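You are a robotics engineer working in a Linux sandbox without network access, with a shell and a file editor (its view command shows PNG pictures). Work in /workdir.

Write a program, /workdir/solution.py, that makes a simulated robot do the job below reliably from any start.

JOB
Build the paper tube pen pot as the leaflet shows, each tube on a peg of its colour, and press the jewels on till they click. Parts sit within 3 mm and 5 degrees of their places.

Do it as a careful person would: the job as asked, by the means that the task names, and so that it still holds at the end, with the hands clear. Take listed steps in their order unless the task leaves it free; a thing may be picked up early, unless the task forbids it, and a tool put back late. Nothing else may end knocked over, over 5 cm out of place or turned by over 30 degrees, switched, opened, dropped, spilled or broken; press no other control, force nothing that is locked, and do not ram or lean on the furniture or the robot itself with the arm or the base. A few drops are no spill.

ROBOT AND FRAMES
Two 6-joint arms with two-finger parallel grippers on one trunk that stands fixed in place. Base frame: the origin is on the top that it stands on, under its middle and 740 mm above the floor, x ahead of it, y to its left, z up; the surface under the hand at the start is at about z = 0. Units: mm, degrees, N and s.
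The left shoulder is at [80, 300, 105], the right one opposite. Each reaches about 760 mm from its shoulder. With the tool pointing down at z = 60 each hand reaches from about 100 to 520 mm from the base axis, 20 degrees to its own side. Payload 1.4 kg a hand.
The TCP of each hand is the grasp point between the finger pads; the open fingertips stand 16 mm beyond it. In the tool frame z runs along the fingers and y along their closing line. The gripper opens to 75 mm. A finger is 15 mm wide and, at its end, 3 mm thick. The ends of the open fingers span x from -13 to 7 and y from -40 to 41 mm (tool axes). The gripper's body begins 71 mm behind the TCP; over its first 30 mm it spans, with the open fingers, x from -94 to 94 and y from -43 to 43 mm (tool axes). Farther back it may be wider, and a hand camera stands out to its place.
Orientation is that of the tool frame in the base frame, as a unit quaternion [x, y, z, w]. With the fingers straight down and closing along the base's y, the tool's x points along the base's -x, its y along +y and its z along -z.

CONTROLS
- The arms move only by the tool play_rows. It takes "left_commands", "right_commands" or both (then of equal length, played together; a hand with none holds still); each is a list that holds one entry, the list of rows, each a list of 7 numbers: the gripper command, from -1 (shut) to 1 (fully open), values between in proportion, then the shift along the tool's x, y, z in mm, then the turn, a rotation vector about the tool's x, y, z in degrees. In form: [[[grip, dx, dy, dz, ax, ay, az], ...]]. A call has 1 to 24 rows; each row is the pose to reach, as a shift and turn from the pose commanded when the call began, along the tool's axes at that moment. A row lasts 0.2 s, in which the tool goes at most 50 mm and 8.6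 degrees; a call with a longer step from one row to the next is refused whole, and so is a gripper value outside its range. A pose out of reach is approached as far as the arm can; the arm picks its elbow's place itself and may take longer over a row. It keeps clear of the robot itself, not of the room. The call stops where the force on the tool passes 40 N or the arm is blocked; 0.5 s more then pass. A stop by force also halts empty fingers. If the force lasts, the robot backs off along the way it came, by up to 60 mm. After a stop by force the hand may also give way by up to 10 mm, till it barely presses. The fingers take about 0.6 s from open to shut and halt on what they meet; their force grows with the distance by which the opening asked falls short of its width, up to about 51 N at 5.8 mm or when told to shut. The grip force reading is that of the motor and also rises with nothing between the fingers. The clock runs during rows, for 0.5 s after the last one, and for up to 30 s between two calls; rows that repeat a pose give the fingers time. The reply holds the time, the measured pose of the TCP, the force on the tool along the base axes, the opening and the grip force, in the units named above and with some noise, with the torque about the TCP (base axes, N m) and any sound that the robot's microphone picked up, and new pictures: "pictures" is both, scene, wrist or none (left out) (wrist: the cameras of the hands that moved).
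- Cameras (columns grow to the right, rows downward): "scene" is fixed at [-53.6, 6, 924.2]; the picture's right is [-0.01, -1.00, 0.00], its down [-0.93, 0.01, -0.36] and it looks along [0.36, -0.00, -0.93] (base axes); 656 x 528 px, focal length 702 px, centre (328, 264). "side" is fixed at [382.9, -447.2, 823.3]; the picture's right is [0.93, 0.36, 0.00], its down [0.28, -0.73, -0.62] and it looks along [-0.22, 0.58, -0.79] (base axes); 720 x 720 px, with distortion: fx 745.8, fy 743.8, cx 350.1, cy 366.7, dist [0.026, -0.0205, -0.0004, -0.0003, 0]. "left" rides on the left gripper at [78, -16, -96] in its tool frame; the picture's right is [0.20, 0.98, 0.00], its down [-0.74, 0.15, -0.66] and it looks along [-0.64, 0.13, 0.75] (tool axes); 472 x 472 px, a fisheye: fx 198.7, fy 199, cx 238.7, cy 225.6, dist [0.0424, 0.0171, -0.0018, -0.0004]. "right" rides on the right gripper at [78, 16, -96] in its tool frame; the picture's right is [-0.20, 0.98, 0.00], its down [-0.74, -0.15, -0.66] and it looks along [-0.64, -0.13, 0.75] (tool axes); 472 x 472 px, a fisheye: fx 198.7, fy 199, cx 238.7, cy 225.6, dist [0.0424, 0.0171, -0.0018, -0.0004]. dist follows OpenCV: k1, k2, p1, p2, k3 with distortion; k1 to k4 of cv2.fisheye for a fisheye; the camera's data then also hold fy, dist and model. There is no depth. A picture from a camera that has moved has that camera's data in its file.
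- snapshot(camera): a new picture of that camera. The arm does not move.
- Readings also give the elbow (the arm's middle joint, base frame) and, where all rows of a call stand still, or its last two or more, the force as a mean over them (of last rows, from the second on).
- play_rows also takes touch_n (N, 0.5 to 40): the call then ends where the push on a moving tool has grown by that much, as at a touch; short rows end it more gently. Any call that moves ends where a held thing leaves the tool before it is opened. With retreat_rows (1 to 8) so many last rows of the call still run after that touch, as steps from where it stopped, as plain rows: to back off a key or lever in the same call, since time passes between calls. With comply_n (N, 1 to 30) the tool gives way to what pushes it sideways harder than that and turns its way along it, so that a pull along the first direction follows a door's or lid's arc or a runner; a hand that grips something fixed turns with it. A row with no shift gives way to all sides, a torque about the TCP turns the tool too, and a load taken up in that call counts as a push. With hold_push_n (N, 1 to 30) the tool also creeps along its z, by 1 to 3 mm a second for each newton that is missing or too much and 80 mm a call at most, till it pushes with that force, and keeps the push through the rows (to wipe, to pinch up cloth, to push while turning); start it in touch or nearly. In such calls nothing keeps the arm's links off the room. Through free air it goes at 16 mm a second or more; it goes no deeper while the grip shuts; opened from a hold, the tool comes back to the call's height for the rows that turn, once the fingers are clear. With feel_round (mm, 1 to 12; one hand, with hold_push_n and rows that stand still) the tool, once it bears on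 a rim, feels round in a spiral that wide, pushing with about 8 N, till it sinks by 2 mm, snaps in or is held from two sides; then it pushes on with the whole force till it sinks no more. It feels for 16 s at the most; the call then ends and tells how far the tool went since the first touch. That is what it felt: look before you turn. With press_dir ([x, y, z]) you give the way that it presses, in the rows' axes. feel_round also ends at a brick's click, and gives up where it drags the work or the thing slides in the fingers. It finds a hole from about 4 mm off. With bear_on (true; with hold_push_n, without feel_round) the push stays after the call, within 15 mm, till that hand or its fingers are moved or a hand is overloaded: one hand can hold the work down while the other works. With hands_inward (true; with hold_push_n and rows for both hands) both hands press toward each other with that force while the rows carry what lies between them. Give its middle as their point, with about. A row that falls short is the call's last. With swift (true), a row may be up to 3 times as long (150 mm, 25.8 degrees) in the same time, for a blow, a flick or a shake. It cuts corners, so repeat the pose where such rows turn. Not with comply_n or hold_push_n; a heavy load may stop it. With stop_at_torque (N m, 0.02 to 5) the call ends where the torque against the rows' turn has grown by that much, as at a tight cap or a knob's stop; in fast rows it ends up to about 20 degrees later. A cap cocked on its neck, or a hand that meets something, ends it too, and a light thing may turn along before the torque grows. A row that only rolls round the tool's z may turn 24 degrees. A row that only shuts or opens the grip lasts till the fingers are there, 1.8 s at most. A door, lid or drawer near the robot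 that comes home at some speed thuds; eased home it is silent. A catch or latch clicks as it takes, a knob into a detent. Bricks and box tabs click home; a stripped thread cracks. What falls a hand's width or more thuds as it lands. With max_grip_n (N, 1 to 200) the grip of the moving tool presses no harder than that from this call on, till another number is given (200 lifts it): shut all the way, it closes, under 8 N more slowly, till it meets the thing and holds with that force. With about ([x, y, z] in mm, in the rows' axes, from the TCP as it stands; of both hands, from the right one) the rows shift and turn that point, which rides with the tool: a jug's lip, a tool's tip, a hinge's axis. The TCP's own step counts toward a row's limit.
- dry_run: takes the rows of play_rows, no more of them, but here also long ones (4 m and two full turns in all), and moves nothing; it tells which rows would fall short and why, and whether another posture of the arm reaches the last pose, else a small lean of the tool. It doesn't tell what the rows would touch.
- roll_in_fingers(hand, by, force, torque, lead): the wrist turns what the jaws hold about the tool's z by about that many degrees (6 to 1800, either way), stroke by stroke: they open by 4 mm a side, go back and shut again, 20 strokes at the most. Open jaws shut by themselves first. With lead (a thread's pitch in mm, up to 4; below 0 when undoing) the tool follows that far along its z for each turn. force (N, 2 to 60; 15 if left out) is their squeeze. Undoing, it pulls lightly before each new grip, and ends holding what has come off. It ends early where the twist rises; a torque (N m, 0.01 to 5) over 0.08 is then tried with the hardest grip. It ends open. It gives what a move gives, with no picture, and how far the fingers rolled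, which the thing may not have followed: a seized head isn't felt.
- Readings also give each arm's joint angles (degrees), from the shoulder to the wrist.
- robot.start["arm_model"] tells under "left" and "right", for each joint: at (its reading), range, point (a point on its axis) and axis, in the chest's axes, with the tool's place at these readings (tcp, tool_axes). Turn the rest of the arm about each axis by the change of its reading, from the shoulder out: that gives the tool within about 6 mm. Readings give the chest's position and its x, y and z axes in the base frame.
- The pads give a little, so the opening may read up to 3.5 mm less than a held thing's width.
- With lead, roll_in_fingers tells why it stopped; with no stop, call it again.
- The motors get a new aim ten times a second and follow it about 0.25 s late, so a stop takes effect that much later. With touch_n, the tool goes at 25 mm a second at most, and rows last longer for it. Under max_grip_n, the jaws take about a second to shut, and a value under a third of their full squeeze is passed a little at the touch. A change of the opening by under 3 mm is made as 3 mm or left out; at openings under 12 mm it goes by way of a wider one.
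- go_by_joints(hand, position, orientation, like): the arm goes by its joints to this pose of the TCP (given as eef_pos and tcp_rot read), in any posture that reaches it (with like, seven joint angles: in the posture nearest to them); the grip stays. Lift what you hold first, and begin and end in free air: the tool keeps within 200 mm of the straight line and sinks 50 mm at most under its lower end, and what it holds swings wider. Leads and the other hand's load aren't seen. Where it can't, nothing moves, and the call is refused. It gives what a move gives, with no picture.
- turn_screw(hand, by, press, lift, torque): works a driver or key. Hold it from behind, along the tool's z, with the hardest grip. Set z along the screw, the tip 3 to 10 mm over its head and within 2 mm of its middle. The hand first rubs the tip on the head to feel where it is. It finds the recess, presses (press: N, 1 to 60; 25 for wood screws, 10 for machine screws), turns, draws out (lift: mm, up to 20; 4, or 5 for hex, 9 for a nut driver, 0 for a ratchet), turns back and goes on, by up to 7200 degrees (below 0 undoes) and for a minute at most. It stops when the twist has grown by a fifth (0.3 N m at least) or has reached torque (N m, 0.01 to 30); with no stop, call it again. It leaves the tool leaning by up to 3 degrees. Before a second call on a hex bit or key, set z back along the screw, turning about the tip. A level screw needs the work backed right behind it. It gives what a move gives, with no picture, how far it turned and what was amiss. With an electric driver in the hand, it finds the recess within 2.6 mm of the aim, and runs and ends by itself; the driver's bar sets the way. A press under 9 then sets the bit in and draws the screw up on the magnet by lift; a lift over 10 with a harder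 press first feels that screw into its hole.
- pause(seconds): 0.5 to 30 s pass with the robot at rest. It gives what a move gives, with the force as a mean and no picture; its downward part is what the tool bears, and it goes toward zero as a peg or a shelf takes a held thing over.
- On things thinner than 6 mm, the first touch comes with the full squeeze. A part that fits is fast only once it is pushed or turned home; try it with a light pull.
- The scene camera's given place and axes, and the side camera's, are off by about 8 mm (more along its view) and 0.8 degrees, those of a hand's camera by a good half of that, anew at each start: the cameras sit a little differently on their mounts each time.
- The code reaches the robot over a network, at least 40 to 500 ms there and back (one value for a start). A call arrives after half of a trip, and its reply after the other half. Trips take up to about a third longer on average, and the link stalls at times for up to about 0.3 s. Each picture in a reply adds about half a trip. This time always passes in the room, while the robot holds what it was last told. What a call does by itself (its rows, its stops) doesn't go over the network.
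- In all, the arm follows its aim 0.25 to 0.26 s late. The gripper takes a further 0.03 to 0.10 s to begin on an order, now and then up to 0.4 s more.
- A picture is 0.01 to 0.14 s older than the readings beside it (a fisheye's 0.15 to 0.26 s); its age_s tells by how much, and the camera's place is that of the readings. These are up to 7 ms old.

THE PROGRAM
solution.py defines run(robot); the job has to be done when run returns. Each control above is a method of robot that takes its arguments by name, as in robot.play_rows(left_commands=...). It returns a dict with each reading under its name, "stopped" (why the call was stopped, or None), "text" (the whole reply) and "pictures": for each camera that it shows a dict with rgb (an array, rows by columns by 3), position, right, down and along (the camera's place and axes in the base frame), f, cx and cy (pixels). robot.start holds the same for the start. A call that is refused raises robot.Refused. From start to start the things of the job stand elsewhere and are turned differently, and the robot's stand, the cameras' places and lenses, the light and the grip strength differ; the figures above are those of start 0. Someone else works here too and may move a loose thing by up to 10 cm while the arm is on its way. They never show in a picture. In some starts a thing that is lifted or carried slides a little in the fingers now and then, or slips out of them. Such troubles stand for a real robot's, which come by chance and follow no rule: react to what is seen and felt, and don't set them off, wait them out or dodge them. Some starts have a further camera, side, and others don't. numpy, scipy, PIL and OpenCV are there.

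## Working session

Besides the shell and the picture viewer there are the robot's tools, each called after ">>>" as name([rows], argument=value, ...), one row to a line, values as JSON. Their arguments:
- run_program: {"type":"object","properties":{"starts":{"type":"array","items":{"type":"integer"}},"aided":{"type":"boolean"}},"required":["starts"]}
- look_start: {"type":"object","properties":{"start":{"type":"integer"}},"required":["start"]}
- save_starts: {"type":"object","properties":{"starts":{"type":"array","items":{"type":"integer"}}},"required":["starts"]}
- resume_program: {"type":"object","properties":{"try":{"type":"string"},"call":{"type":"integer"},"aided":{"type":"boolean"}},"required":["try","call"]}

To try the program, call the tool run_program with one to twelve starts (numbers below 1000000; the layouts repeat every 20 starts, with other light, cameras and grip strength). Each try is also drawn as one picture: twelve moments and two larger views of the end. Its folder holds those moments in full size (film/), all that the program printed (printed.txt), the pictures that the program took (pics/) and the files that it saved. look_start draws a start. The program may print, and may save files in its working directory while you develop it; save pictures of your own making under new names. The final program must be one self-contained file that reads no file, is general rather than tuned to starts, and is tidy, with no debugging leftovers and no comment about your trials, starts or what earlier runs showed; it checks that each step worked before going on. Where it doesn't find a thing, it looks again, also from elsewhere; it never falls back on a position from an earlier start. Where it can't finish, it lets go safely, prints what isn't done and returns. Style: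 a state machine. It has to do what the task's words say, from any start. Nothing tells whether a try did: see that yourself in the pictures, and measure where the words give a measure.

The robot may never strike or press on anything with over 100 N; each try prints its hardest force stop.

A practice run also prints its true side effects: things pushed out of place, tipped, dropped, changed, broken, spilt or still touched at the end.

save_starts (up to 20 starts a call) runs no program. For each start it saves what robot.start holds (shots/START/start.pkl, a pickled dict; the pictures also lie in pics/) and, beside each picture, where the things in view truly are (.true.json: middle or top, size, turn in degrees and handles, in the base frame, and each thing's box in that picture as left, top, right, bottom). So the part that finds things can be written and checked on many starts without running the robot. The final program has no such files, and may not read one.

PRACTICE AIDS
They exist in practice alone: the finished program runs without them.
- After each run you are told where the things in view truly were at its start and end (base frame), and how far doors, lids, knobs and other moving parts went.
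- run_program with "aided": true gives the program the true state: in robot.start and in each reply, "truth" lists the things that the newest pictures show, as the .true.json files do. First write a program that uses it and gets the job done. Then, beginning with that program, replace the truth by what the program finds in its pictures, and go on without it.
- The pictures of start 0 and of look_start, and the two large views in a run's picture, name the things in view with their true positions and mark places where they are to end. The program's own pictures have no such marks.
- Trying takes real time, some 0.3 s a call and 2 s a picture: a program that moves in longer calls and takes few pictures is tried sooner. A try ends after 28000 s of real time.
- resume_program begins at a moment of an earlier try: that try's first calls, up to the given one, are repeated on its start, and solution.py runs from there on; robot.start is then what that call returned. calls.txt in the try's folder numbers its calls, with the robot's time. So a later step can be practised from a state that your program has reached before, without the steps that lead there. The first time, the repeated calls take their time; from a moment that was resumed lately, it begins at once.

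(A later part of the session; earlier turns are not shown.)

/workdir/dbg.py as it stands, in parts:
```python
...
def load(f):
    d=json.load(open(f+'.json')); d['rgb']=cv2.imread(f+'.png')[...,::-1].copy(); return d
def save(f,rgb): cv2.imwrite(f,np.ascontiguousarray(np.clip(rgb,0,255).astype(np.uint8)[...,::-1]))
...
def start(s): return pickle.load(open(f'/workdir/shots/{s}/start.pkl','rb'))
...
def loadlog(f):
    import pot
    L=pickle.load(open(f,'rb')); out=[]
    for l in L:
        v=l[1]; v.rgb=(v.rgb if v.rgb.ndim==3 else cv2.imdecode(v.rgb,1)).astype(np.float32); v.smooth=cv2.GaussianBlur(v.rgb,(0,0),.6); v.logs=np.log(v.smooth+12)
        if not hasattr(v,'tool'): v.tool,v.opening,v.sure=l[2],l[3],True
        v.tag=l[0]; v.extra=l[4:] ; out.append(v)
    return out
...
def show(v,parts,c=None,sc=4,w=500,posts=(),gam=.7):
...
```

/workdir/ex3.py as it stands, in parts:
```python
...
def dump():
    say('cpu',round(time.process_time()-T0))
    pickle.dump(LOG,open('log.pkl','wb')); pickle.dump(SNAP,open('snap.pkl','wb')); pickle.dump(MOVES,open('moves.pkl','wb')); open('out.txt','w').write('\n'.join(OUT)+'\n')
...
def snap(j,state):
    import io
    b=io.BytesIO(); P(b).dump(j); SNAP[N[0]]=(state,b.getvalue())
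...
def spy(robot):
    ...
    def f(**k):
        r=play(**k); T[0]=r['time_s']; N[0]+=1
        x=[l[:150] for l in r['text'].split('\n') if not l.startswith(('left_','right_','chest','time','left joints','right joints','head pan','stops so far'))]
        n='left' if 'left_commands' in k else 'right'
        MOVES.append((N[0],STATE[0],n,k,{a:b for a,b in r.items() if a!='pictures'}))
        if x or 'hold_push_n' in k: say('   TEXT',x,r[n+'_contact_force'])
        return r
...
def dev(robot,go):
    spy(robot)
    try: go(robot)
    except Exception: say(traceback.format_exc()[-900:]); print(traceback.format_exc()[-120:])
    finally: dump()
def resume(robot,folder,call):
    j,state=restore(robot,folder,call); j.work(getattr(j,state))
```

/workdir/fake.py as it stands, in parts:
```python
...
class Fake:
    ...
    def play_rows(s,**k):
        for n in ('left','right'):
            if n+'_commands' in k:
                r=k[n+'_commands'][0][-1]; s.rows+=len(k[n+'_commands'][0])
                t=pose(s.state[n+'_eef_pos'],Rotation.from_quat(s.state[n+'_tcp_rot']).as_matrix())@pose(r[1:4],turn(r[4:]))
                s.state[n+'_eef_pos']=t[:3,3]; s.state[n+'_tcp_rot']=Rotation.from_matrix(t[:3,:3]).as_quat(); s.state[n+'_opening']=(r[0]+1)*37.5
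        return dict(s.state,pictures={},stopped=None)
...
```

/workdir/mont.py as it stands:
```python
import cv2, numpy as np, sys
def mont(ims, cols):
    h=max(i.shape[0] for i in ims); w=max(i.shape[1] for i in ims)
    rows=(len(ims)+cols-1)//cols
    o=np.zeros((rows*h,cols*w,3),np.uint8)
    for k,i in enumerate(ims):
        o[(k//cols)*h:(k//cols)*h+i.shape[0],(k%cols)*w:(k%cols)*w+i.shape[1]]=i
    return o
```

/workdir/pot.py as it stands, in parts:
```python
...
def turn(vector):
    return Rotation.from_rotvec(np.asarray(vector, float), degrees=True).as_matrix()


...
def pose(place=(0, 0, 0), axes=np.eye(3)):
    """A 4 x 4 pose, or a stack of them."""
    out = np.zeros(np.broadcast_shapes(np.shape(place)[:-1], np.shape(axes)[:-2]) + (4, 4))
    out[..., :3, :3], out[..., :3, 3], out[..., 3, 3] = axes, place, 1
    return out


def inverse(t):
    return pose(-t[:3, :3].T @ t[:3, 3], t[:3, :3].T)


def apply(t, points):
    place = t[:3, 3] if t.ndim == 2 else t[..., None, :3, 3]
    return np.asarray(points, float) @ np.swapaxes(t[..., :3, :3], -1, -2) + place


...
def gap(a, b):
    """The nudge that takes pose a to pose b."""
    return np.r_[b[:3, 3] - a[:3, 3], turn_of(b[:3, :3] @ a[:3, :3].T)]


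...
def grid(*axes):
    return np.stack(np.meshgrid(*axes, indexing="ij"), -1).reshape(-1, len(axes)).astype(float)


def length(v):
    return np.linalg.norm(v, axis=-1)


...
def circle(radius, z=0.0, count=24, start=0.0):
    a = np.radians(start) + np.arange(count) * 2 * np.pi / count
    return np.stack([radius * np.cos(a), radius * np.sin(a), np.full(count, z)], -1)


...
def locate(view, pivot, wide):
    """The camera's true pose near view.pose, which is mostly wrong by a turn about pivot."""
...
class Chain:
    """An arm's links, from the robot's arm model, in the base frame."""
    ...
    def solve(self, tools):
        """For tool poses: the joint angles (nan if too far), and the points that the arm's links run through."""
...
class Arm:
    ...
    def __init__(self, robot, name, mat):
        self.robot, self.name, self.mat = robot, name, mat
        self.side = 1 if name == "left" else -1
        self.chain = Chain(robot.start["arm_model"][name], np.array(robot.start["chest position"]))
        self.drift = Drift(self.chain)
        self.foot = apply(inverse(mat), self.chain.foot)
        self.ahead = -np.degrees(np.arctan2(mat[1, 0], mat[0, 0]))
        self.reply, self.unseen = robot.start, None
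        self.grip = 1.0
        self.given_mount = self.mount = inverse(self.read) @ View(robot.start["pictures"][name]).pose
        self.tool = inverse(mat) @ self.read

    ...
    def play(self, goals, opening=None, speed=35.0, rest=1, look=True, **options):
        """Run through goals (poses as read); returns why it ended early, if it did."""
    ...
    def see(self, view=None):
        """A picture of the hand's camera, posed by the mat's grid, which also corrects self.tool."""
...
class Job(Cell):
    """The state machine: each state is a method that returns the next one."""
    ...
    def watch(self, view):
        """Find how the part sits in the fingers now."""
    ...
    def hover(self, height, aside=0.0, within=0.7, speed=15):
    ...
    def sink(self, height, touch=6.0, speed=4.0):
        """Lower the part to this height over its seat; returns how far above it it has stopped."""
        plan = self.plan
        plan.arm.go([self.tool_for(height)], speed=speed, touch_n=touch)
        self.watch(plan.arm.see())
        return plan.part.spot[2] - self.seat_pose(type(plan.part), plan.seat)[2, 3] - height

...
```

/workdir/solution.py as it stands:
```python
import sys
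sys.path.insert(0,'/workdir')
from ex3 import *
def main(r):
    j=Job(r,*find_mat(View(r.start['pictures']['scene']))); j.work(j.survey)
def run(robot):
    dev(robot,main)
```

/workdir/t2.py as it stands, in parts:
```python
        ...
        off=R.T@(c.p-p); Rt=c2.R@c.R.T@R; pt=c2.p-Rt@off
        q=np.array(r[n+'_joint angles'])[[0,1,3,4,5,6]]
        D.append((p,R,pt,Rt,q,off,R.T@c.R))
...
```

```bash
cd /workdir && ls -la --time-style=full-iso runs/012_start*/{solution.py,out.txt,film.png} | cut -c30-; cat > t12.py <<'E'
from dbg import *
from pot import *
ims=[]
for s,idx in ((41,(215,218)),(0,(228,)),(43,(216,))):
    L=loadlog(f'runs/012_start{s}/log.pkl')
    for i in idx:
        v=L[i]; base,parts,fx=v.extra[0]; p=parts[v.extra[1]]
        p.pose=v.tool@v.extra[2]
        rim=[q for q in parts if q.name=='rim'][0]
        ims.append(show(v,[p]+([rim] if rim is not p else []),c=apply(v.tool,[30,0,40]),sc=4,w=800))
save('v/a.png',np.vstack([np.hstack(ims[:2]),np.hstack(ims[2:])]))
E
python3 t12.py
```

```text
045 1970-01-01 00:00:00.000000000 +0000 runs/012_start0/film.png
213 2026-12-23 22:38:39.050110405 +0000 runs/012_start0/out.txt
185 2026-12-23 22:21:27.526914723 +0000 runs/012_start0/solution.py
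202 1970-01-01 00:00:00.000000000 +0000 runs/012_start41/film.png
098 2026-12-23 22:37:46.705612905 +0000 runs/012_start41/out.txt
185 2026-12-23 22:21:25.128638827 +0000 runs/012_start41/solution.py
843 1970-01-01 00:00:00.000000000 +0000 runs/012_start42/film.png
498 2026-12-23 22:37:04.488120299 +0000 runs/012_start42/out.txt
185 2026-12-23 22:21:26.493841674 +0000 runs/012_start42/solution.py
108 1970-01-01 00:00:00.000000000 +0000 runs/012_start43/film.png
006 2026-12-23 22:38:15.186645546 +0000 runs/012_start43/out.txt
185 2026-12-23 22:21:25.883984297 +0000 runs/012_start43/solution.py
```

View /workdir/v/a.png

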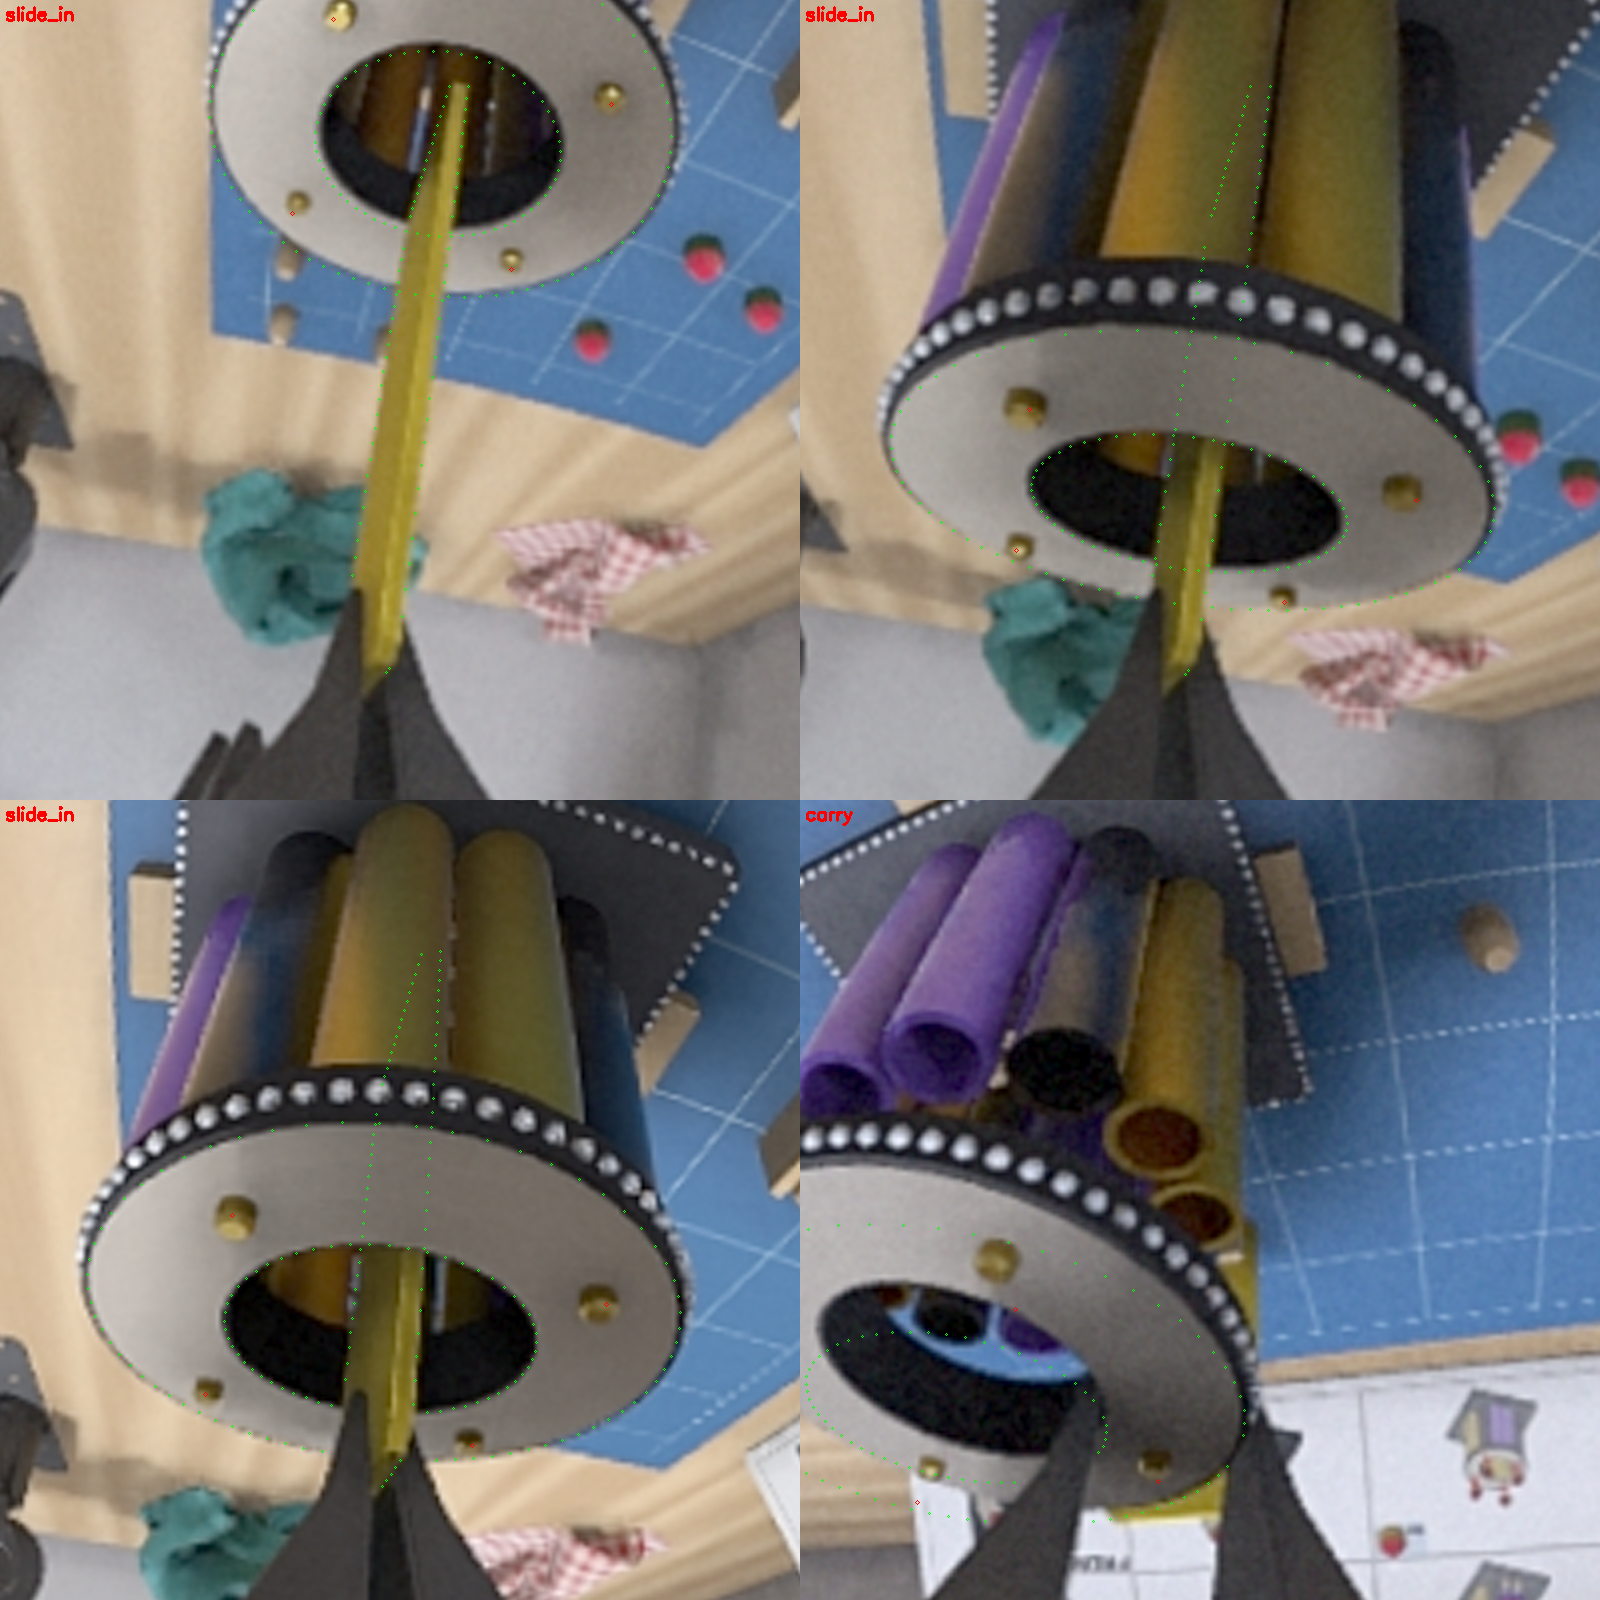

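```bash
cd /workdir && cat > solution.py <<'E'
import sys
sys.path.insert(0,'/workdir')
from ex3 import *
def slide_in(self):
    arm=self.plan.arm
    self.hover(103); self.hover(36); self.sink(-2)
    for f in (6,12,22):
        arm.play([], rest=10, hold_push_n=f, press_dir=list(map(float, -arm.tool[2, :3])))
        self.watch(arm.see())
    return self.release
Job.slide_in=slide_in
def run(robot):
    dev(robot,lambda r:resume(r,'012_start0',229))
E
python3 -c "
import pickle;print({k:v[0] for k,v in pickle.load(open('runs/012_start0/snap.pkl','rb')).items()})"
```

```text
{11: 'choose', 27: 'choose', 44: 'choose', 60: 'choose', 75: 'choose', 93: 'choose', 108: 'choose', 125: 'choose', 139: 'choose', 155: 'choose', 172: 'choose', 186: 'choose', 205: 'choose', 211: 'lay_on', 222: 'choose', 229: 'slide_in'}
```

>>> resume_program(try="012_start0", call=229)

```text
start 0: the program ran to its end; ended at 688 s after 66 calls; force stops 0; side effects: none; picture: runs/013_start0/film.png
truly, at the start (base frame, mm): gold paper tube middle [254.0, 215.0, 53.0], turned -90.0 degrees; black paper tube middle [199.0, 162.0, 53.0], turned -90.0 degrees; purple paper tube middle [199.0, -121.0, 53.0], turned -90.0 degrees; purple paper tube middle [254.0, 268.0, 53.0], turned -90.0 degrees; black paper tube middle [254.0, -121.0, 53.0], turned -90.0 degrees; gold paper tube middle [199.0, 268.0, 53.0], turned -90.0 degrees; gold paper tube middle [199.0, -68.0, 53.0], turned -90.0 degrees; black paper tube middle [199.0, -174.0, 53.0], turned -90.0 degrees; purple paper tube middle [254.0, -174.0, 53.0], turned -90.0 degrees; purple paper tube middle [199.0, 215.0, 53.0], turned -90.0 degrees; black paper tube middle [254.0, 162.0, 53.0], turned -90.0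 degrees; gold paper tube middle [254.0, -68.0, 53.0], turned -90.0 degrees; glitter rim middle [393.0, 200.0, 20.0], turned -102.0 degrees; pot divider middle [359.0, 47.0, 68.0], turned -90.0 degrees; red jewel middle [406.0, 107.0, 16.0], turned -178.0 degrees; red jewel middle [452.0, -35.0, 16.0], turned 99.0 degrees
truly, at the end (base frame, mm): gold paper tube middle [248.0, 85.0, 67.0], turned -106.0 degrees; black paper tube middle [209.0, 75.0, 67.0], turned -15.0 degrees; purple paper tube middle [198.0, 36.0, 67.0], turned -59.0 degrees; purple paper tube middle [277.0, 57.0, 67.0], turned -151.0 degrees; black paper tube middle [209.0, 18.0, 67.0], turned -76.0 degrees; gold paper tube middle [227.0, 7.0, 67.0], turned -120.0 degrees; gold paper tube middle [227.0, 85.0, 67.0], turned -15.0 degrees; black paper tube middle [266.0, 18.0, 67.0], turned -134.0 degrees; purple paper tube middle [199.0, 56.0, 67.0], turned -134.0 degrees; purple paper tube middle [277.0, 36.0, 67.0], turned -177.0 degrees; black paper tube middle [266.0, 75.0, 67.0], turned -79.0 degrees; gold paper tube middle [248.0, 7.0, 67.0], turned -92.0 degrees; glitter rim middle [239.0, 45.0, 115.0], turned 175.0 degrees; pot divider middle [237.0, 46.0, 82.0], turned -90.0 degrees; red jewel middle [264.0, 15.0, 130.0], turned 179.0 degrees; red jewel middle [214.0, 75.0, 130.0], turned 97.0 degrees
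se
    raise Trouble(f"no arm can bring a {kind.name} to its place")
pot.Trouble: no arm can bring a jewel to its place
```

```bash
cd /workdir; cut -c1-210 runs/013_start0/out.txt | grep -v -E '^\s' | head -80
```

```text
538s #230     watch v0 d=[-0.4  0.1  0.1 -0.  -0.2  0.1] q=0.97 op=2.1 off=[ -1.7   1.5 101.6] tilt=0.4 F=[-0.2, -0.2, 0.6]
540s #231     watch v1 d=[-0.2  0.   0.1  0.  -0.1  0. ] q=0.97 op=2.1 off=[ -1.3  -1.5 103.8] tilt=0.3 F=[-0.1, 0.3, -1.1]
541s #232     watch v2 d=[ 0. -0.  0. -0. -0. -0.] q=0.97 op=2.1 off=[ -0.2  -1.2 103.2] tilt=0.2 F=[0.9, -0.2, -0.5]
543s #233     watch v3 d=[ 0.1 -0.  -0.1  0.   0.1  0. ] q=0.97 op=2.1 off=[  0.8   0.3 103.3] tilt=0.2 F=[-0.4, 1.5, -0.2]
548s #235     watch v5 d=[ 0.2  0.3 -0.3 -0.1  0.2  0.1] q=0.96 op=2.1 off=[-0.2  1.9 35.7] tilt=0.3 F=[0.1, -0.2, 0.2]
550s #236     watch v6 d=[ 0.1 -0.  -0.1  0.   0.1  0.1] q=0.97 op=2.1 off=[ 0.1 -0.7 36.6] tilt=0.2 F=[1.5, -0.3, -0.3]
551s #237     watch v7 d=[ 0.1  0.1 -0.  -0.1  0.   0.1] q=0.99 op=2.1 off=[ 0.3 -0.7 36.5] tilt=0.3 F=[0.8, 0.3, -0.5]
553s #238     watch v8 d=[ 0.   0.1 -0.1 -0.   0.   0. ] q=0.96 op=2.1 off=[ 0.3 -0.6 35.6] tilt=0.0 F=[-0.4, 0.4, 0.2]
558s #240    TEXT ["stopped in row 11 (left hand): the force on the tool changed by as much as was asked; the commanded pose now lies on the row's line, as far along as t"] [-0.9, -0.5, 0.7]
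558s #240     watch v10 d=[ 0.  -0.3  0.   0.3 -0.   0.1] q=0.78 op=2.1 off=[-0.1  1.7  0.5] tilt=0.2 F=[-0.9, -0.5, 0.7]
561s #241    TEXT [] [-0.3, -0.2, 4.8]
561s #241     watch v11 d=[-0.  -0.3  0.   0.2 -0.   0.1] q=0.74 op=2.1 off=[-0.1  1.3  0.5] tilt=0.4 F=[-0.3, -0.2, 4.8]
564s #242    TEXT [] [-1.6, 2.2, 11.1]
564s #242     watch v12 d=[-0.1 -0.3 -0.   0.2 -0.   0. ] q=0.80 op=2.1 off=[-0.   0.1  0.5] tilt=0.8 F=[-1.6, 2.2, 11.1]
567s #243    TEXT [] [-1.7, 4.4, 21.5]
567s #243     watch v13 d=[ 0.1  0.  -0.2  0.1  0.1  0. ] q=0.60 op=2.1 off=[ 0.6 -4.3  0.4] tilt=2.2 F=[-1.7, 4.4, 21.5]
571s #245   check v14 [ 0.  -0.  -0.9  0.  -0.2  0.1] choose
571s #245 CHOOSE left  jewel at [167.3  60.1] seat 0 cost 2.0 rel -2 pitch 22 turn 0.0
586s #250     watch v19 d=[ 0.   0.3  0.  -0.   0.  -0. ] q=0.90 op=16.8 off=[141.7  91.3  16. ] tilt=0.1 F=[-0.6, 0.4, -1.2]
589s #251     watch v20 d=[ 0.   0.1  0.1  0.   0.1 -0. ] q=0.85 op=16.8 off=[-0.5 -1.4 35.3] tilt=0.2 F=[0.9, -0.3, -0.4]
591s #252     watch v21 d=[-0.1 -0.   0.1  0.   0.1 -0. ] q=0.87 op=16.8 off=[-1.2  0.9  8.9] tilt=0.4 F=[0.6, 0.0, 0.5]
593s #253     watch v22 d=[-0.   0.1  0.1  0.   0.1 -0. ] q=0.86 op=16.8 off=[0.1 0.2 9. ] tilt=0.1 F=[0.0, 1.0, -0.2]
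594s #254     watch v23 d=[-0.   0.   0.1  0.   0.1 -0. ] q=0.88 op=16.8 off=[0.6 0.6 8.9] tilt=0.2 F=[0.3, 0.3, 0.0]
596s #255     watch v24 d=[-0.1  0.   0.1  0.   0.1 -0. ] q=0.86 op=16.8 off=[0.8 0.4 9.1] tilt=0.3 F=[0.2, 0.9, -0.8]
600s #257     watch v26 d=[ 0.   0.   0.1  0.   0.1 -0. ] q=0.82 op=16.8 off=[-0.1 -0.4  0.9] tilt=0.1 F=[-0.5, -0.1, 2.9]
602s #258    TEXT ['heard: snap'] [-2.9, 2.1, 23.4]
602s #258     watch v27 d=[-0.3 -0.1 -0.1  0.   0.1  0. ] q=0.65 op=16.8 off=[ 3.3 -3.5 -0.9] tilt=3.0 F=[-2.9, 2.1, 23.4]
606s #260   check v28 [ 0.1 -0.   1.   0.   0.   0. ] choose
606s #260 CHOOSE left  jewel at [213.2 -82.1] seat 2 cost 2.3 rel -5 pitch 30 turn 0.0
625s #269     watch v37 d=[-0.1  0.1  0.   0.   0.2 -0. ] q=0.97 op=16.8 off=[ 242.4 -110.3   16.8] tilt=0.2 F=[-0.8, 1.0, 0.3]
628s #270     watch v38 d=[ 0.   0.   0.1  0.   0.2 -0. ] q=0.91 op=16.8 off=[-0.4  0.8 34.5] tilt=1.0 F=[0.8, -0.7, 0.0]
631s #271     watch v39 d=[-0.  -0.   0.   0.   0.1 -0. ] q=0.97 op=16.8 off=[-0.6  1.6  8.4] tilt=0.8 F=[-0.3, 0.0, 0.3]
632s #272     watch v40 d=[-0.   0.   0.   0.   0.1 -0. ] q=0.96 op=16.8 off=[-0.8 -1.1  9.1] tilt=0.4 F=[0.1, 0.1, -0.5]
635s #273     watch v41 d=[-0.   0.   0.   0.   0.1 -0. ] q=0.95 op=16.8 off=[ 1.9 -0.6  1.3] tilt=0.5 F=[0.2, -0.4, 2.0]
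637s #274    TEXT ['heard: snap'] [-5.9, 7.7, 26.0]
637s #274     watch v42 d=[-0.3 -0.2 -0.   0.   0.2 -0. ] q=0.95 op=16.8 off=[ 3.  -2.8 -0.1] tilt=2.3 F=[-5.9, 7.7, 26.0]
641s #276   check v43 [ 0.2  0.2  1.  -0.   0.   0. ] choose
641s #276 CHOOSE left  jewel at [ 113.3 -140.1] seat 1 cost 2.6 rel 23 pitch 30 turn -45.0
661s #285     watch v52 d=[-0.   0.2 -0.1 -0.   0.1 -0. ] q=0.90 op=16.6 off=[  82.5 -167.1   16.6] tilt=0.1 F=[-0.7, 1.3, -1.0]
664s #286     watch v53 d=[ 0.   0.1  0.1 -0.   0.1 -0. ] q=0.97 op=16.6 off=[-2.3 -0.5 34.8] tilt=0.8 F=[-0.7, -0.4, -0.3]
666s #287     watch v54 d=[ 0.1  0.1  0.  -0.   0.2 -0. ] q=0.97 op=16.6 off=[-0.8  0.9  8.9] tilt=0.5 F=[1.0, -0.9, 0.7]
668s #288     watch v55 d=[ 0.   0.   0.1 -0.   0.2  0. ] q=0.95 op=16.6 off=[ 0.1 -0.3  9.2] tilt=0.1 F=[0.0, -0.7, 0.2]
669s #289     watch v56 d=[ 0.   0.   0.1 -0.   0.2  0. ] q=0.96 op=16.6 off=[-0.4  0.3  8.9] tilt=0.2 F=[-0.6, -0.4, -0.4]
672s #290    TEXT ["stopped in row 6 (left hand): the force on the tool changed by as much as was asked; the commanded pose now lies on the row's line, as far along as th"] [0.3, 0.3, 1.3]
672s #290     watch v57 d=[-0.   0.   0.1 -0.   0.2  0. ] q=0.96 op=16.6 off=[ 1.3 -1.3  4. ] tilt=0.7 F=[0.3, 0.3, 1.3]
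674s #291    TEXT [] [-3.5, 7.5, 23.8]
674s #291     watch v58 d=[-0.1  0.  -0.1 -0.   0.1  0. ] q=0.93 op=16.6 off=[ 5.4 -6.2  3. ] tilt=3.9 F=[-3.5, 7.5, 23.8]
678s #293   check v59 [ 0.  -0.1  5.7 -0.   0.   0. ] choose
688s #295 TROUBLE in choose Trouble('no arm can bring a jewel to its place') v59
688s #295 Traceback (most recent call last):
pot.Trouble: no arm can bring a jewel to its place

688s #295 cpu 8
```

View /workdir/runs/013_start0/film.png

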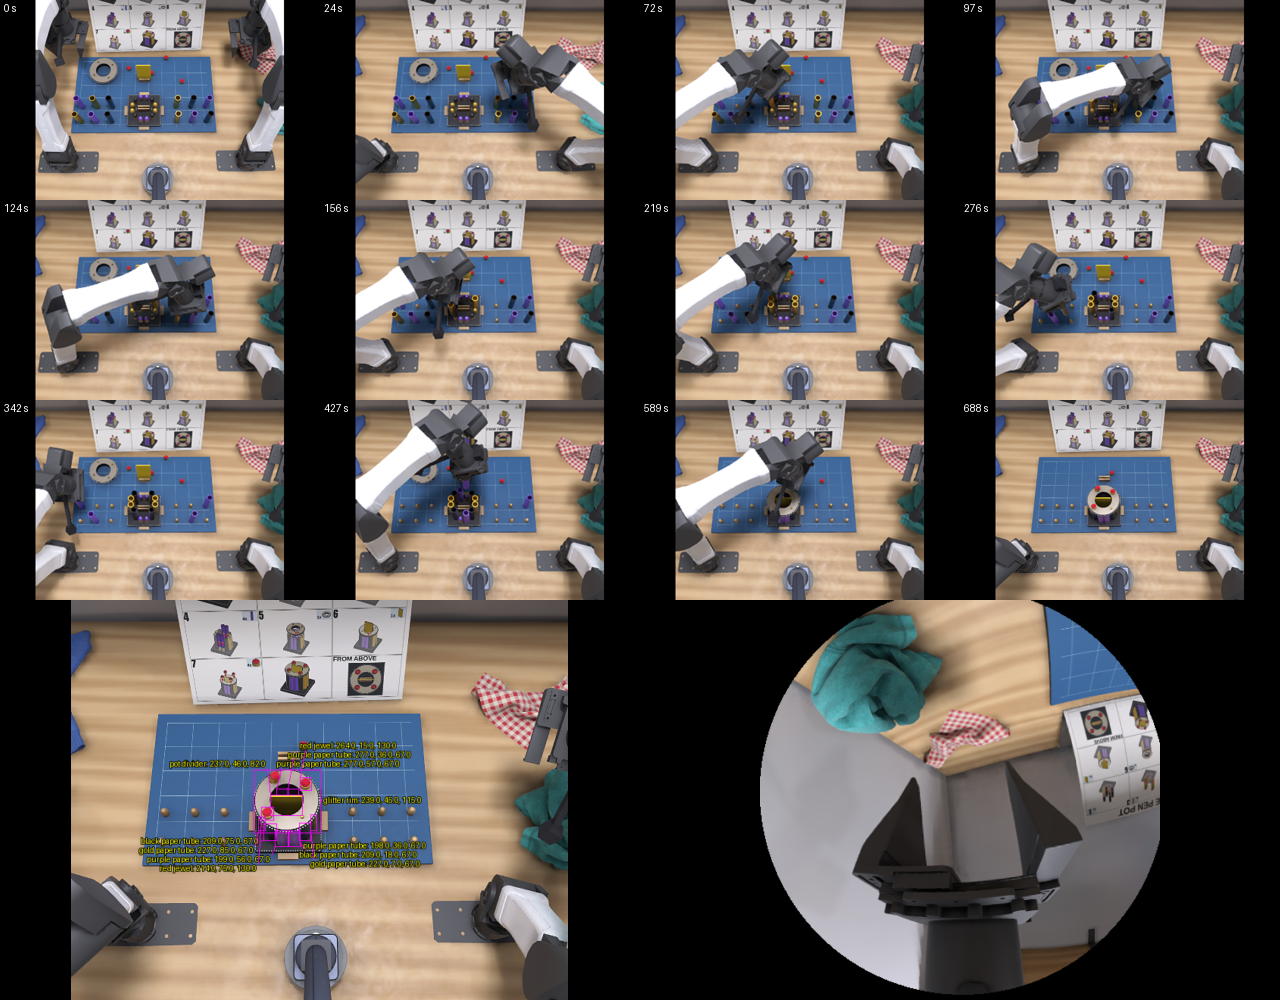

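```bash
cd /workdir && cat > t13.py <<'E'
from dbg import *
from pot import *
import pickle
def rd(r,n): return pose(r[n+'_eef_pos'],Rotation.from_quat(r[n+'_tcp_rot']).as_matrix())
def J6(r,n): 
    q=np.array(r[n+'_joint angles']); return q
import matplotlib; matplotlib.use('Agg'); import matplotlib.pyplot as plt
fig,ax=plt.subplots(4,6,figsize=(20,11))
for si,s in enumerate((0,41,42,43)):
    M=pickle.load(open(f'runs/012_start{s}/moves.pkl','rb')); st=start(s%20)
    ch=Chain(st['arm_model']['left'],np.array(st['chest position']))
    D=[];E=[];X=[]
    for a,b in zip(M[:-1],M[1:]):
        if b[2]!='left' or b[4]['stopped']: continue
        r0,r1=rd(a[4],'left'),rd(b[4],'left'); rows=np.array(b[3]['left_commands'][0])
        if len(rows)==24: continue
        cmds=r0@pose(rows[:,1:4],turn(rows[:,4:]))
        q=ch.solve(np.array([r0,*cmds,r1]))[0]
        if len(rows)>12: continue
        D.append(q[-2]-q[0]); E.append(q[-1]-q[-2]); X.append(gap(cmds[-1],r1))
    D,E,X=map(np.array,(D,E,X))
    print(s,'rms',np.sqrt(np.nanmean(X**2,0)),'mean',np.nanmean(X,0))
    for j in range(6): ax[si,j].plot(np.arcsinh(D[:,j]/.2),E[:,j],'.'); ax[si,j].grid(); ax[si,j].set_ylim(-.5,.5)
plt.tight_layout(); plt.savefig('v/a.png',dpi=80)
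E
python3 t13.py 2>&1 | tail
```

```text
Traceback (most recent call last):
  File "/workdir/t13.py", line 7, in <module>
    import matplotlib; matplotlib.use('Agg'); import matplotlib.pyplot as plt
    ^^^^^^^^^^^^^^^^^
ModuleNotFoundError: No module named 'matplotlib'
```

```bash
cd /workdir && cat >> dbg.py <<'E'
def plot(series,xr,yr,w=300,h=220,title=''):
    im=np.full((h,w,3),255,np.uint8)
    f=lambda x,y:(int((x-xr[0])/(xr[1]-xr[0])*w),int(h-(y-yr[0])/(yr[1]-yr[0])*h))
    cv2.line(im,f(xr[0],0),f(xr[1],0),(180,180,180)); cv2.line(im,f(0,yr[0]),f(0,yr[1]),(180,180,180)); cv2.rectangle(im,(0,0),(w-1,h-1),(0,0,0))
    for (X,Y),c in zip(series,[(220,0,0),(0,0,220),(0,150,0),(200,120,0)]*5):
        for x,y in zip(X,Y):
            if np.isfinite(x+y): cv2.circle(im,f(np.clip(x,*xr),np.clip(y,*yr)),2,c,-1)
    cv2.putText(im,title,(3,14),0,.45,(0,0,0)); return im
def rd(r,n):
    import pot
    return pot.pose(r[n+'_eef_pos'],pot.Rotation.from_quat(r[n+'_tcp_rot']).as_matrix())
E
cat > t13.py <<'E'
from dbg import *
from pot import *
import pickle
R=[]
for si,s in enumerate((0,41,42,43)):
    M=pickle.load(open(f'runs/012_start{s}/moves.pkl','rb')); st=start(s%20)
    ch=Chain(st['arm_model']['left'],np.array(st['chest position']))
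    D=[];E=[];X=[]
    for a,b in zip(M[:-1],M[1:]):
        if b[2]!='left' or b[4]['stopped']: continue
        r0,r1=rd(a[4],'left'),rd(b[4],'left'); rows=np.array(b[3]['left_commands'][0])
        if len(rows)>12: continue
        cmds=r0@pose(rows[:,1:4],turn(rows[:,4:]))
        q=ch.solve(np.array([r0,*cmds,r1]))[0]
        D.append(q[-2]-q[0]); E.append(q[-1]-q[-2]); X.append(gap(cmds[-1],r1))
    D,E,X=map(np.array,(D,E,X))
    print(s,'rms',np.sqrt(np.nanmean(X**2,0)),'mean',np.nanmean(X,0))
    R.append(np.hstack([plot([(np.arcsinh(D[:,j]/.2),E[:,j])],(-6,6),(-.5,.5),title=f'{s} j{j+1}') for j in range(6)]))
save('v/a.png',np.vstack(R))
E
python3 t13.py 2>&1 | tail
```

```text
0 rms [0.56 0.67 0.68 0.19 0.17 0.17] mean [-0.   -0.   -0.01  0.   -0.    0.  ]
41 rms [0.76 0.68 0.78 0.17 0.17 0.18] mean [ 0.02  0.02 -0.02  0.    0.    0.  ]
42 rms [0.59 0.62 0.68 0.19 0.17 0.18] mean [-0.02 -0.    0.    0.01  0.   -0.  ]
43 rms [0.92 1.04 0.89 0.23 0.18 0.2 ] mean [ 0.02  0.01  0.   -0.   -0.01  0.  ]
```

View /workdir/v/a.png

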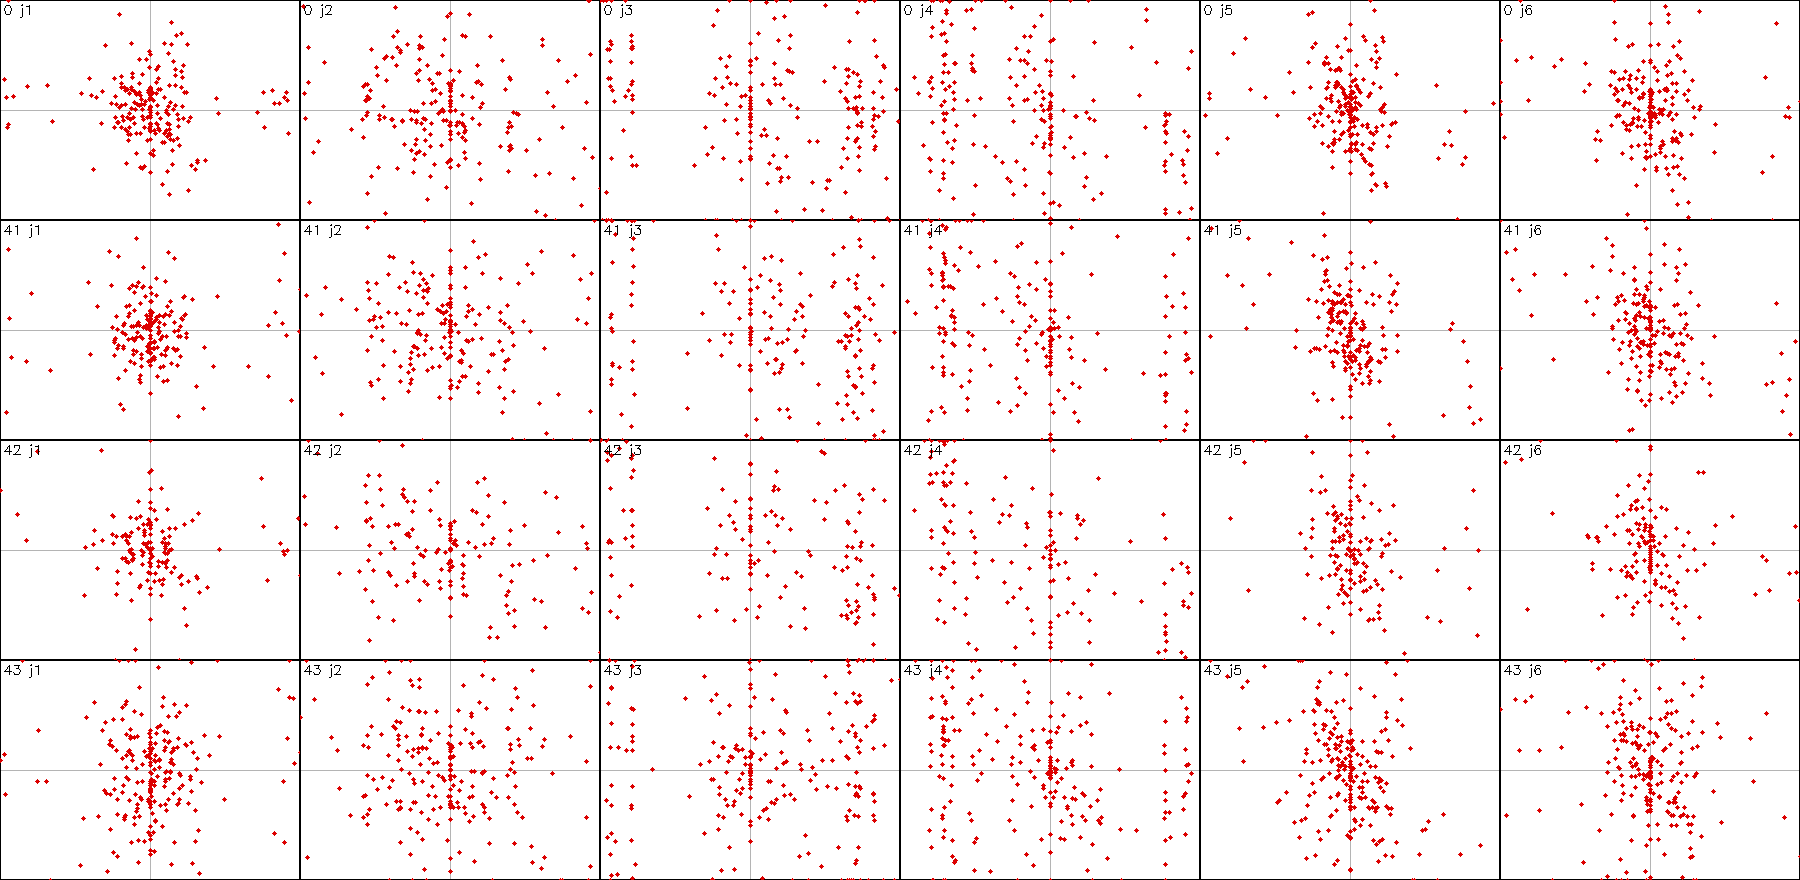

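```bash
cd /workdir && cat > t13.py <<'E'
from dbg import *
from pot import *
import pickle
R=[]
for si,s in enumerate((0,41,42,43)):
    M=pickle.load(open(f'runs/012_start{s}/moves.pkl','rb')); st=start(s%20)
    ch=Chain(st['arm_model']['left'],np.array(st['chest position']))
    D=[];E=[];X=[];C=[]
    cmd=rd(st,'left') if s==0 else None
    for k,b in enumerate(M):
        if b[2]!='left': continue
        r1=rd(b[4],'left'); rows=np.array(b[3]['left_commands'][0])
        if b[4]['stopped']: break
        if cmd is None: cmd=r1; continue
        cmds=cmd@pose(rows[:,1:4],turn(rows[:,4:]))
        q=ch.solve(np.array([cmd,*cmds,r1]))[0]; cmd=cmds[-1]
        D.append(q[-2]-q[max(0,len(q)-6)]); E.append(q[-1]-q[-2]); X.append(gap(cmds[-1],r1))
        if s==0 and 20<k<50: print(k,b[1],len(rows),X[-1],E[-1])
    D,E,X=map(np.array,(D,E,X))
    print(s,len(X),'std',np.nanstd(X,0),'mean',np.nanmean(X,0))
    R.append(np.hstack([plot([(np.arcsinh(D[:,j]/.2),E[:,j]-np.nanmean(E[:,j]))],(-6,6),(-.5,.5),title=f'{s} j{j+1}') for j in range(6)]))
save('v/a.png',np.vstack(R))
E
python3 t13.py 2>&1 | tail -40
```

```text
21 slip_on 2 [ 0.36 -0.65 -0.27  0.06 -0.03  0.01] [ 0.08  0.17 -0.09 -0.06  0.1   0.06]
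22 slip_on 2 [ 0.69 -0.54  0.08 -0.05  0.26  0.09] [-0.17  0.31 -0.29  0.12 -0.24  0.01]
23 slip_on 7 [ 0.03 -1.29  0.21 -0.3   0.19  0.22] [-0.01  0.12 -0.1  -0.12 -0.22  0.33]
24 release 3 [-0.17 -0.99  0.51 -0.03  0.2   0.14] [ 0.08  0.24 -0.32  0.19 -0.06  0.27]
25 release 6 [-0.23 -0.3  -0.23 -0.01  0.17  0.1 ] [ 0.01  0.1  -0.04  0.05 -0.08  0.15]
26 approach 8 [-0.13 -0.78  0.18 -0.29  0.03 -0.16] [-0.01 -0.09  0.14 -0.3  -0.22 -0.09]
27 approach 3 [-0.49  0.21 -1.43 -0.13  0.06 -0.04] [-0.   -0.21  0.63 -0.51 -0.12  0.01]
28 approach 2 [-0.19  0.21  0.   -0.28  0.08  0.15] [-0.07 -0.28  0.43 -0.36 -0.15  0.15]
29 grasp 5 [-0.2   1.19  0.3  -0.22  0.31  0.3 ] [-0.2  -0.31  0.37 -0.09 -0.3   0.24]
30 grasp 2 [ 0.08 -0.14  0.68 -0.15  0.28  0.3 ] [-0.12  0.03 -0.18  0.17 -0.22  0.3 ]
31 grasp 2 [-0.41  0.57 -0.42 -0.11  0.18  0.02] [-0.08 -0.16  0.32 -0.17 -0.22  0.03]
32 grasp 2 [-0.02  0.29  0.22 -0.19 -0.17 -0.22] [-0.01 -0.29  0.4  -0.37 -0.03 -0.23]
33 grasp 2 [-0.16  0.04  0.78 -0.26 -0.14  0.  ] [ 0.02 -0.31  0.3  -0.29  0.01  0.02]
34 grasp 3 [-0.36  0.44 -0.02 -0.2  -0.05 -0.12] [-0.01 -0.31  0.47 -0.37 -0.1  -0.1 ]
35 grasp 7 [ 0.51 -0.07  0.46 -0.26 -0.08 -0.01] [-0.09 -0.21  0.26 -0.32 -0.09 -0.07]
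36 carry 5 [ 0.41  0.31 -1.16  0.02  0.22  0.21] [-0.17  0.02  0.23 -0.11 -0.15  0.12]
37 slip_on 2 [ 0.09  0.03 -0.63  0.28  0.23  0.27] [-0.01  0.32 -0.31  0.35  0.07  0.25]
38 slip_on 5 [ 0.22  0.61 -0.98  0.17  0.23  0.08] [-0.14  0.13  0.03  0.11 -0.12 -0.01]
39 slip_on 2 [ 0.16  0.97 -1.14  0.14  0.31 -0.11] [-0.23  0.08  0.11  0.09 -0.3  -0.23]
40 slip_on 7 [-0.36  0.7  -0.8   0.32 -0.    0.09] [0.09 0.07 0.04 0.16 0.23 0.09]
41 release 3 [ 0.14  0.9  -0.5   0.09  0.09  0.16] [-0.11 -0.04  0.13  0.04 -0.    0.05]
42 release 6 [ 0.27 -0.27 -0.25 -0.23 -0.16  0.2 ] [ 0.01 -0.2   0.34 -0.42  0.1   0.19]
43 approach 10 [ 0.52  0.28  0.03 -0.    0.02  0.12] [-0.09 -0.02  0.02  0.   -0.    0.03]
44 approach 3 [0.73 0.29 0.39 0.28 0.16 0.04] [-0.14  0.32 -0.55  0.57 -0.08 -0.08]
45 grasp 5 [ 0.34  0.32  0.75  0.27 -0.01 -0.12] [-0.03  0.19 -0.48  0.58  0.04 -0.18]
46 grasp 2 [-0.11  0.29  0.94  0.24  0.07 -0.09] [ 0.    0.15 -0.46  0.58 -0.01 -0.1 ]
47 grasp 3 [-0.21 -0.11 -0.26  0.17  0.02  0.08] [ 0.06  0.15 -0.16  0.16  0.1   0.12]
48 grasp 7 [-0.09  0.17  0.42  0.   -0.06  0.21] [ 0.05 -0.07 -0.01  0.01  0.15  0.22]
49 carry 14 [ 0.37 -0.36 -0.14 -0.05  0.06 -0.17] [-0.09  0.08 -0.03 -0.09 -0.16 -0.22]
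0 213 std [0.52 0.56 0.55 0.19 0.16 0.16] mean [-0.04  0.13 -0.33  0.02  0.02  0.04]
41 218 std [0.77 0.75 0.87 0.17 0.17 0.17] mean [ 0.53  0.79 -1.5   0.22 -0.22 -0.01]
42 165 std [0.86 0.72 0.9  0.17 0.17 0.16] mean [-1.53  1.1  -0.05  0.36  0.33 -0.29]
43 226 std [0.96 1.67 1.   0.45 0.18 0.18] mean [ 0.45  1.76 -0.61  0.15 -0.1  -0.  ]
```

```bash
cd /workdir && ls runs/012_start0/pics | head -8; ls runs/012_start0/pics | wc -l; cat > t14.py <<'E'
from dbg import *
from pot import *
import pickle,glob,os
for s in (0,41,42,43):
    M=pickle.load(open(f'runs/012_start{s}/moves.pkl','rb')); st=start(s%20)
    L=loadlog(f'runs/012_start{s}/log.pkl')
    import io,ex3
    sn=pickle.load(open(f'runs/012_start{s}/snap.pkl','rb')); j=ex3.U(io.BytesIO(sn[max(sn)][1])).load(); arm=j.arms[0]
    byc={v.call:v for v in L if getattr(v,'arm','')=='left'}
    cmd=None; rec=[]
    for k,b in enumerate(M):
        if b[2]!='left': continue
        r1=rd(b[4],'left'); rows=np.array(b[3]['left_commands'][0])
        if b[4]['stopped']: break
        if cmd is None: cmd=r1; continue
        cmd=(cmd@pose(rows[:,1:4],turn(rows[:,4:])))[-1]
        if b[0] in byc and b[0]>15:
            v=byc[b[0]]; f=locate(v,v.tool[:3,3],False)
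            if f is None: continue
            true=arm.mat@f[0]@inverse(arm.mount)
            rec.append((b[0],b[1],cmd,r1,true,np.array(b[4]['left_joint angles']),np.sqrt(np.diag(f[1]))))
    A=[]
    for a,b in zip(rec[:-1],rec[1:]):
        if b[0]-a[0]==1 and length(gap(a[2],b[2])[:3])<4 and b[1]=='slip_on':
            A.append([gap(a[i],b[i]) for i in (2,3,4)])
    A=np.array(A); print(s,len(A))
    print(' dcmd',A[:,0].std(0),'\n read-cmd',(A[:,1]-A[:,0]).std(0),'\n true-cmd',(A[:,2]-A[:,0]).std(0),'\n true-read',(A[:,2]-A[:,1]).std(0))
    for i in range(3): print('  fit',i,np.linalg.lstsq(A[:,:2,i],A[:,2,i],rcond=None)[0])
    pickle.dump(rec,open(f'v/rec{s}.pkl','wb'))
E
python3 t14.py 2>&1 | tail -50
```

```text
000_left.json
000_left.png
000_right.json
000_right.png
000_scene.json
000_scene.png
000_side.json
000_side.png
450
0 38
 dcmd [1.  0.8 0.7 0.2 0.2 0.2] 
 read-cmd [0.4 0.5 0.6 0.2 0.2 0.1] 
 true-cmd [0.5 0.5 0.6 0.2 0.2 0.1] 
 true-read [0.4 0.4 0.3 0.1 0.1 0.1]
  fit 0 [0.2 0.6]
  fit 1 [0.2 0.7]
  fit 2 [0.1 0.8]
41 37
 dcmd [0.9 1.  0.9 0.2 0.3 0.2] 
 read-cmd [0.5 0.6 0.5 0.2 0.2 0.2] 
 true-cmd [0.7 0.6 0.5 0.2 0.2 0.2] 
 true-read [0.5 0.5 0.3 0.1 0.1 0.2]
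  fit 0 [0.2 0.8]
  fit 1 [0.3 0.6]
  fit 2 [0.1 0.9]
42 25
 dcmd [0.8 0.8 0.7 0.2 0.2 0.2] 
 read-cmd [0.4 0.6 0.4 0.1 0.1 0.1] 
 true-cmd [0.5 0.6 0.4 0.1 0.1 0.2] 
 true-read [0.4 0.6 0.3 0.1 0.1 0.1]
  fit 0 [0.1 0.7]
  fit 1 [0.3 0.6]
  fit 2 [0.4 0.7]
43 42
 dcmd [1.  1.2 1.1 0.3 0.3 0.2] 
 read-cmd [0.7 0.6 0.5 0.2 0.2 0.2] 
 true-cmd [0.6 0.7 0.6 0.2 0.2 0.2] 
 true-read [0.4 0.6 0.3 0.1 0.1 0.1]
  fit 0 [0.1 0.8]
  fit 1 [0.3 0.6]
  fit 2 [0.1 0.9]
```

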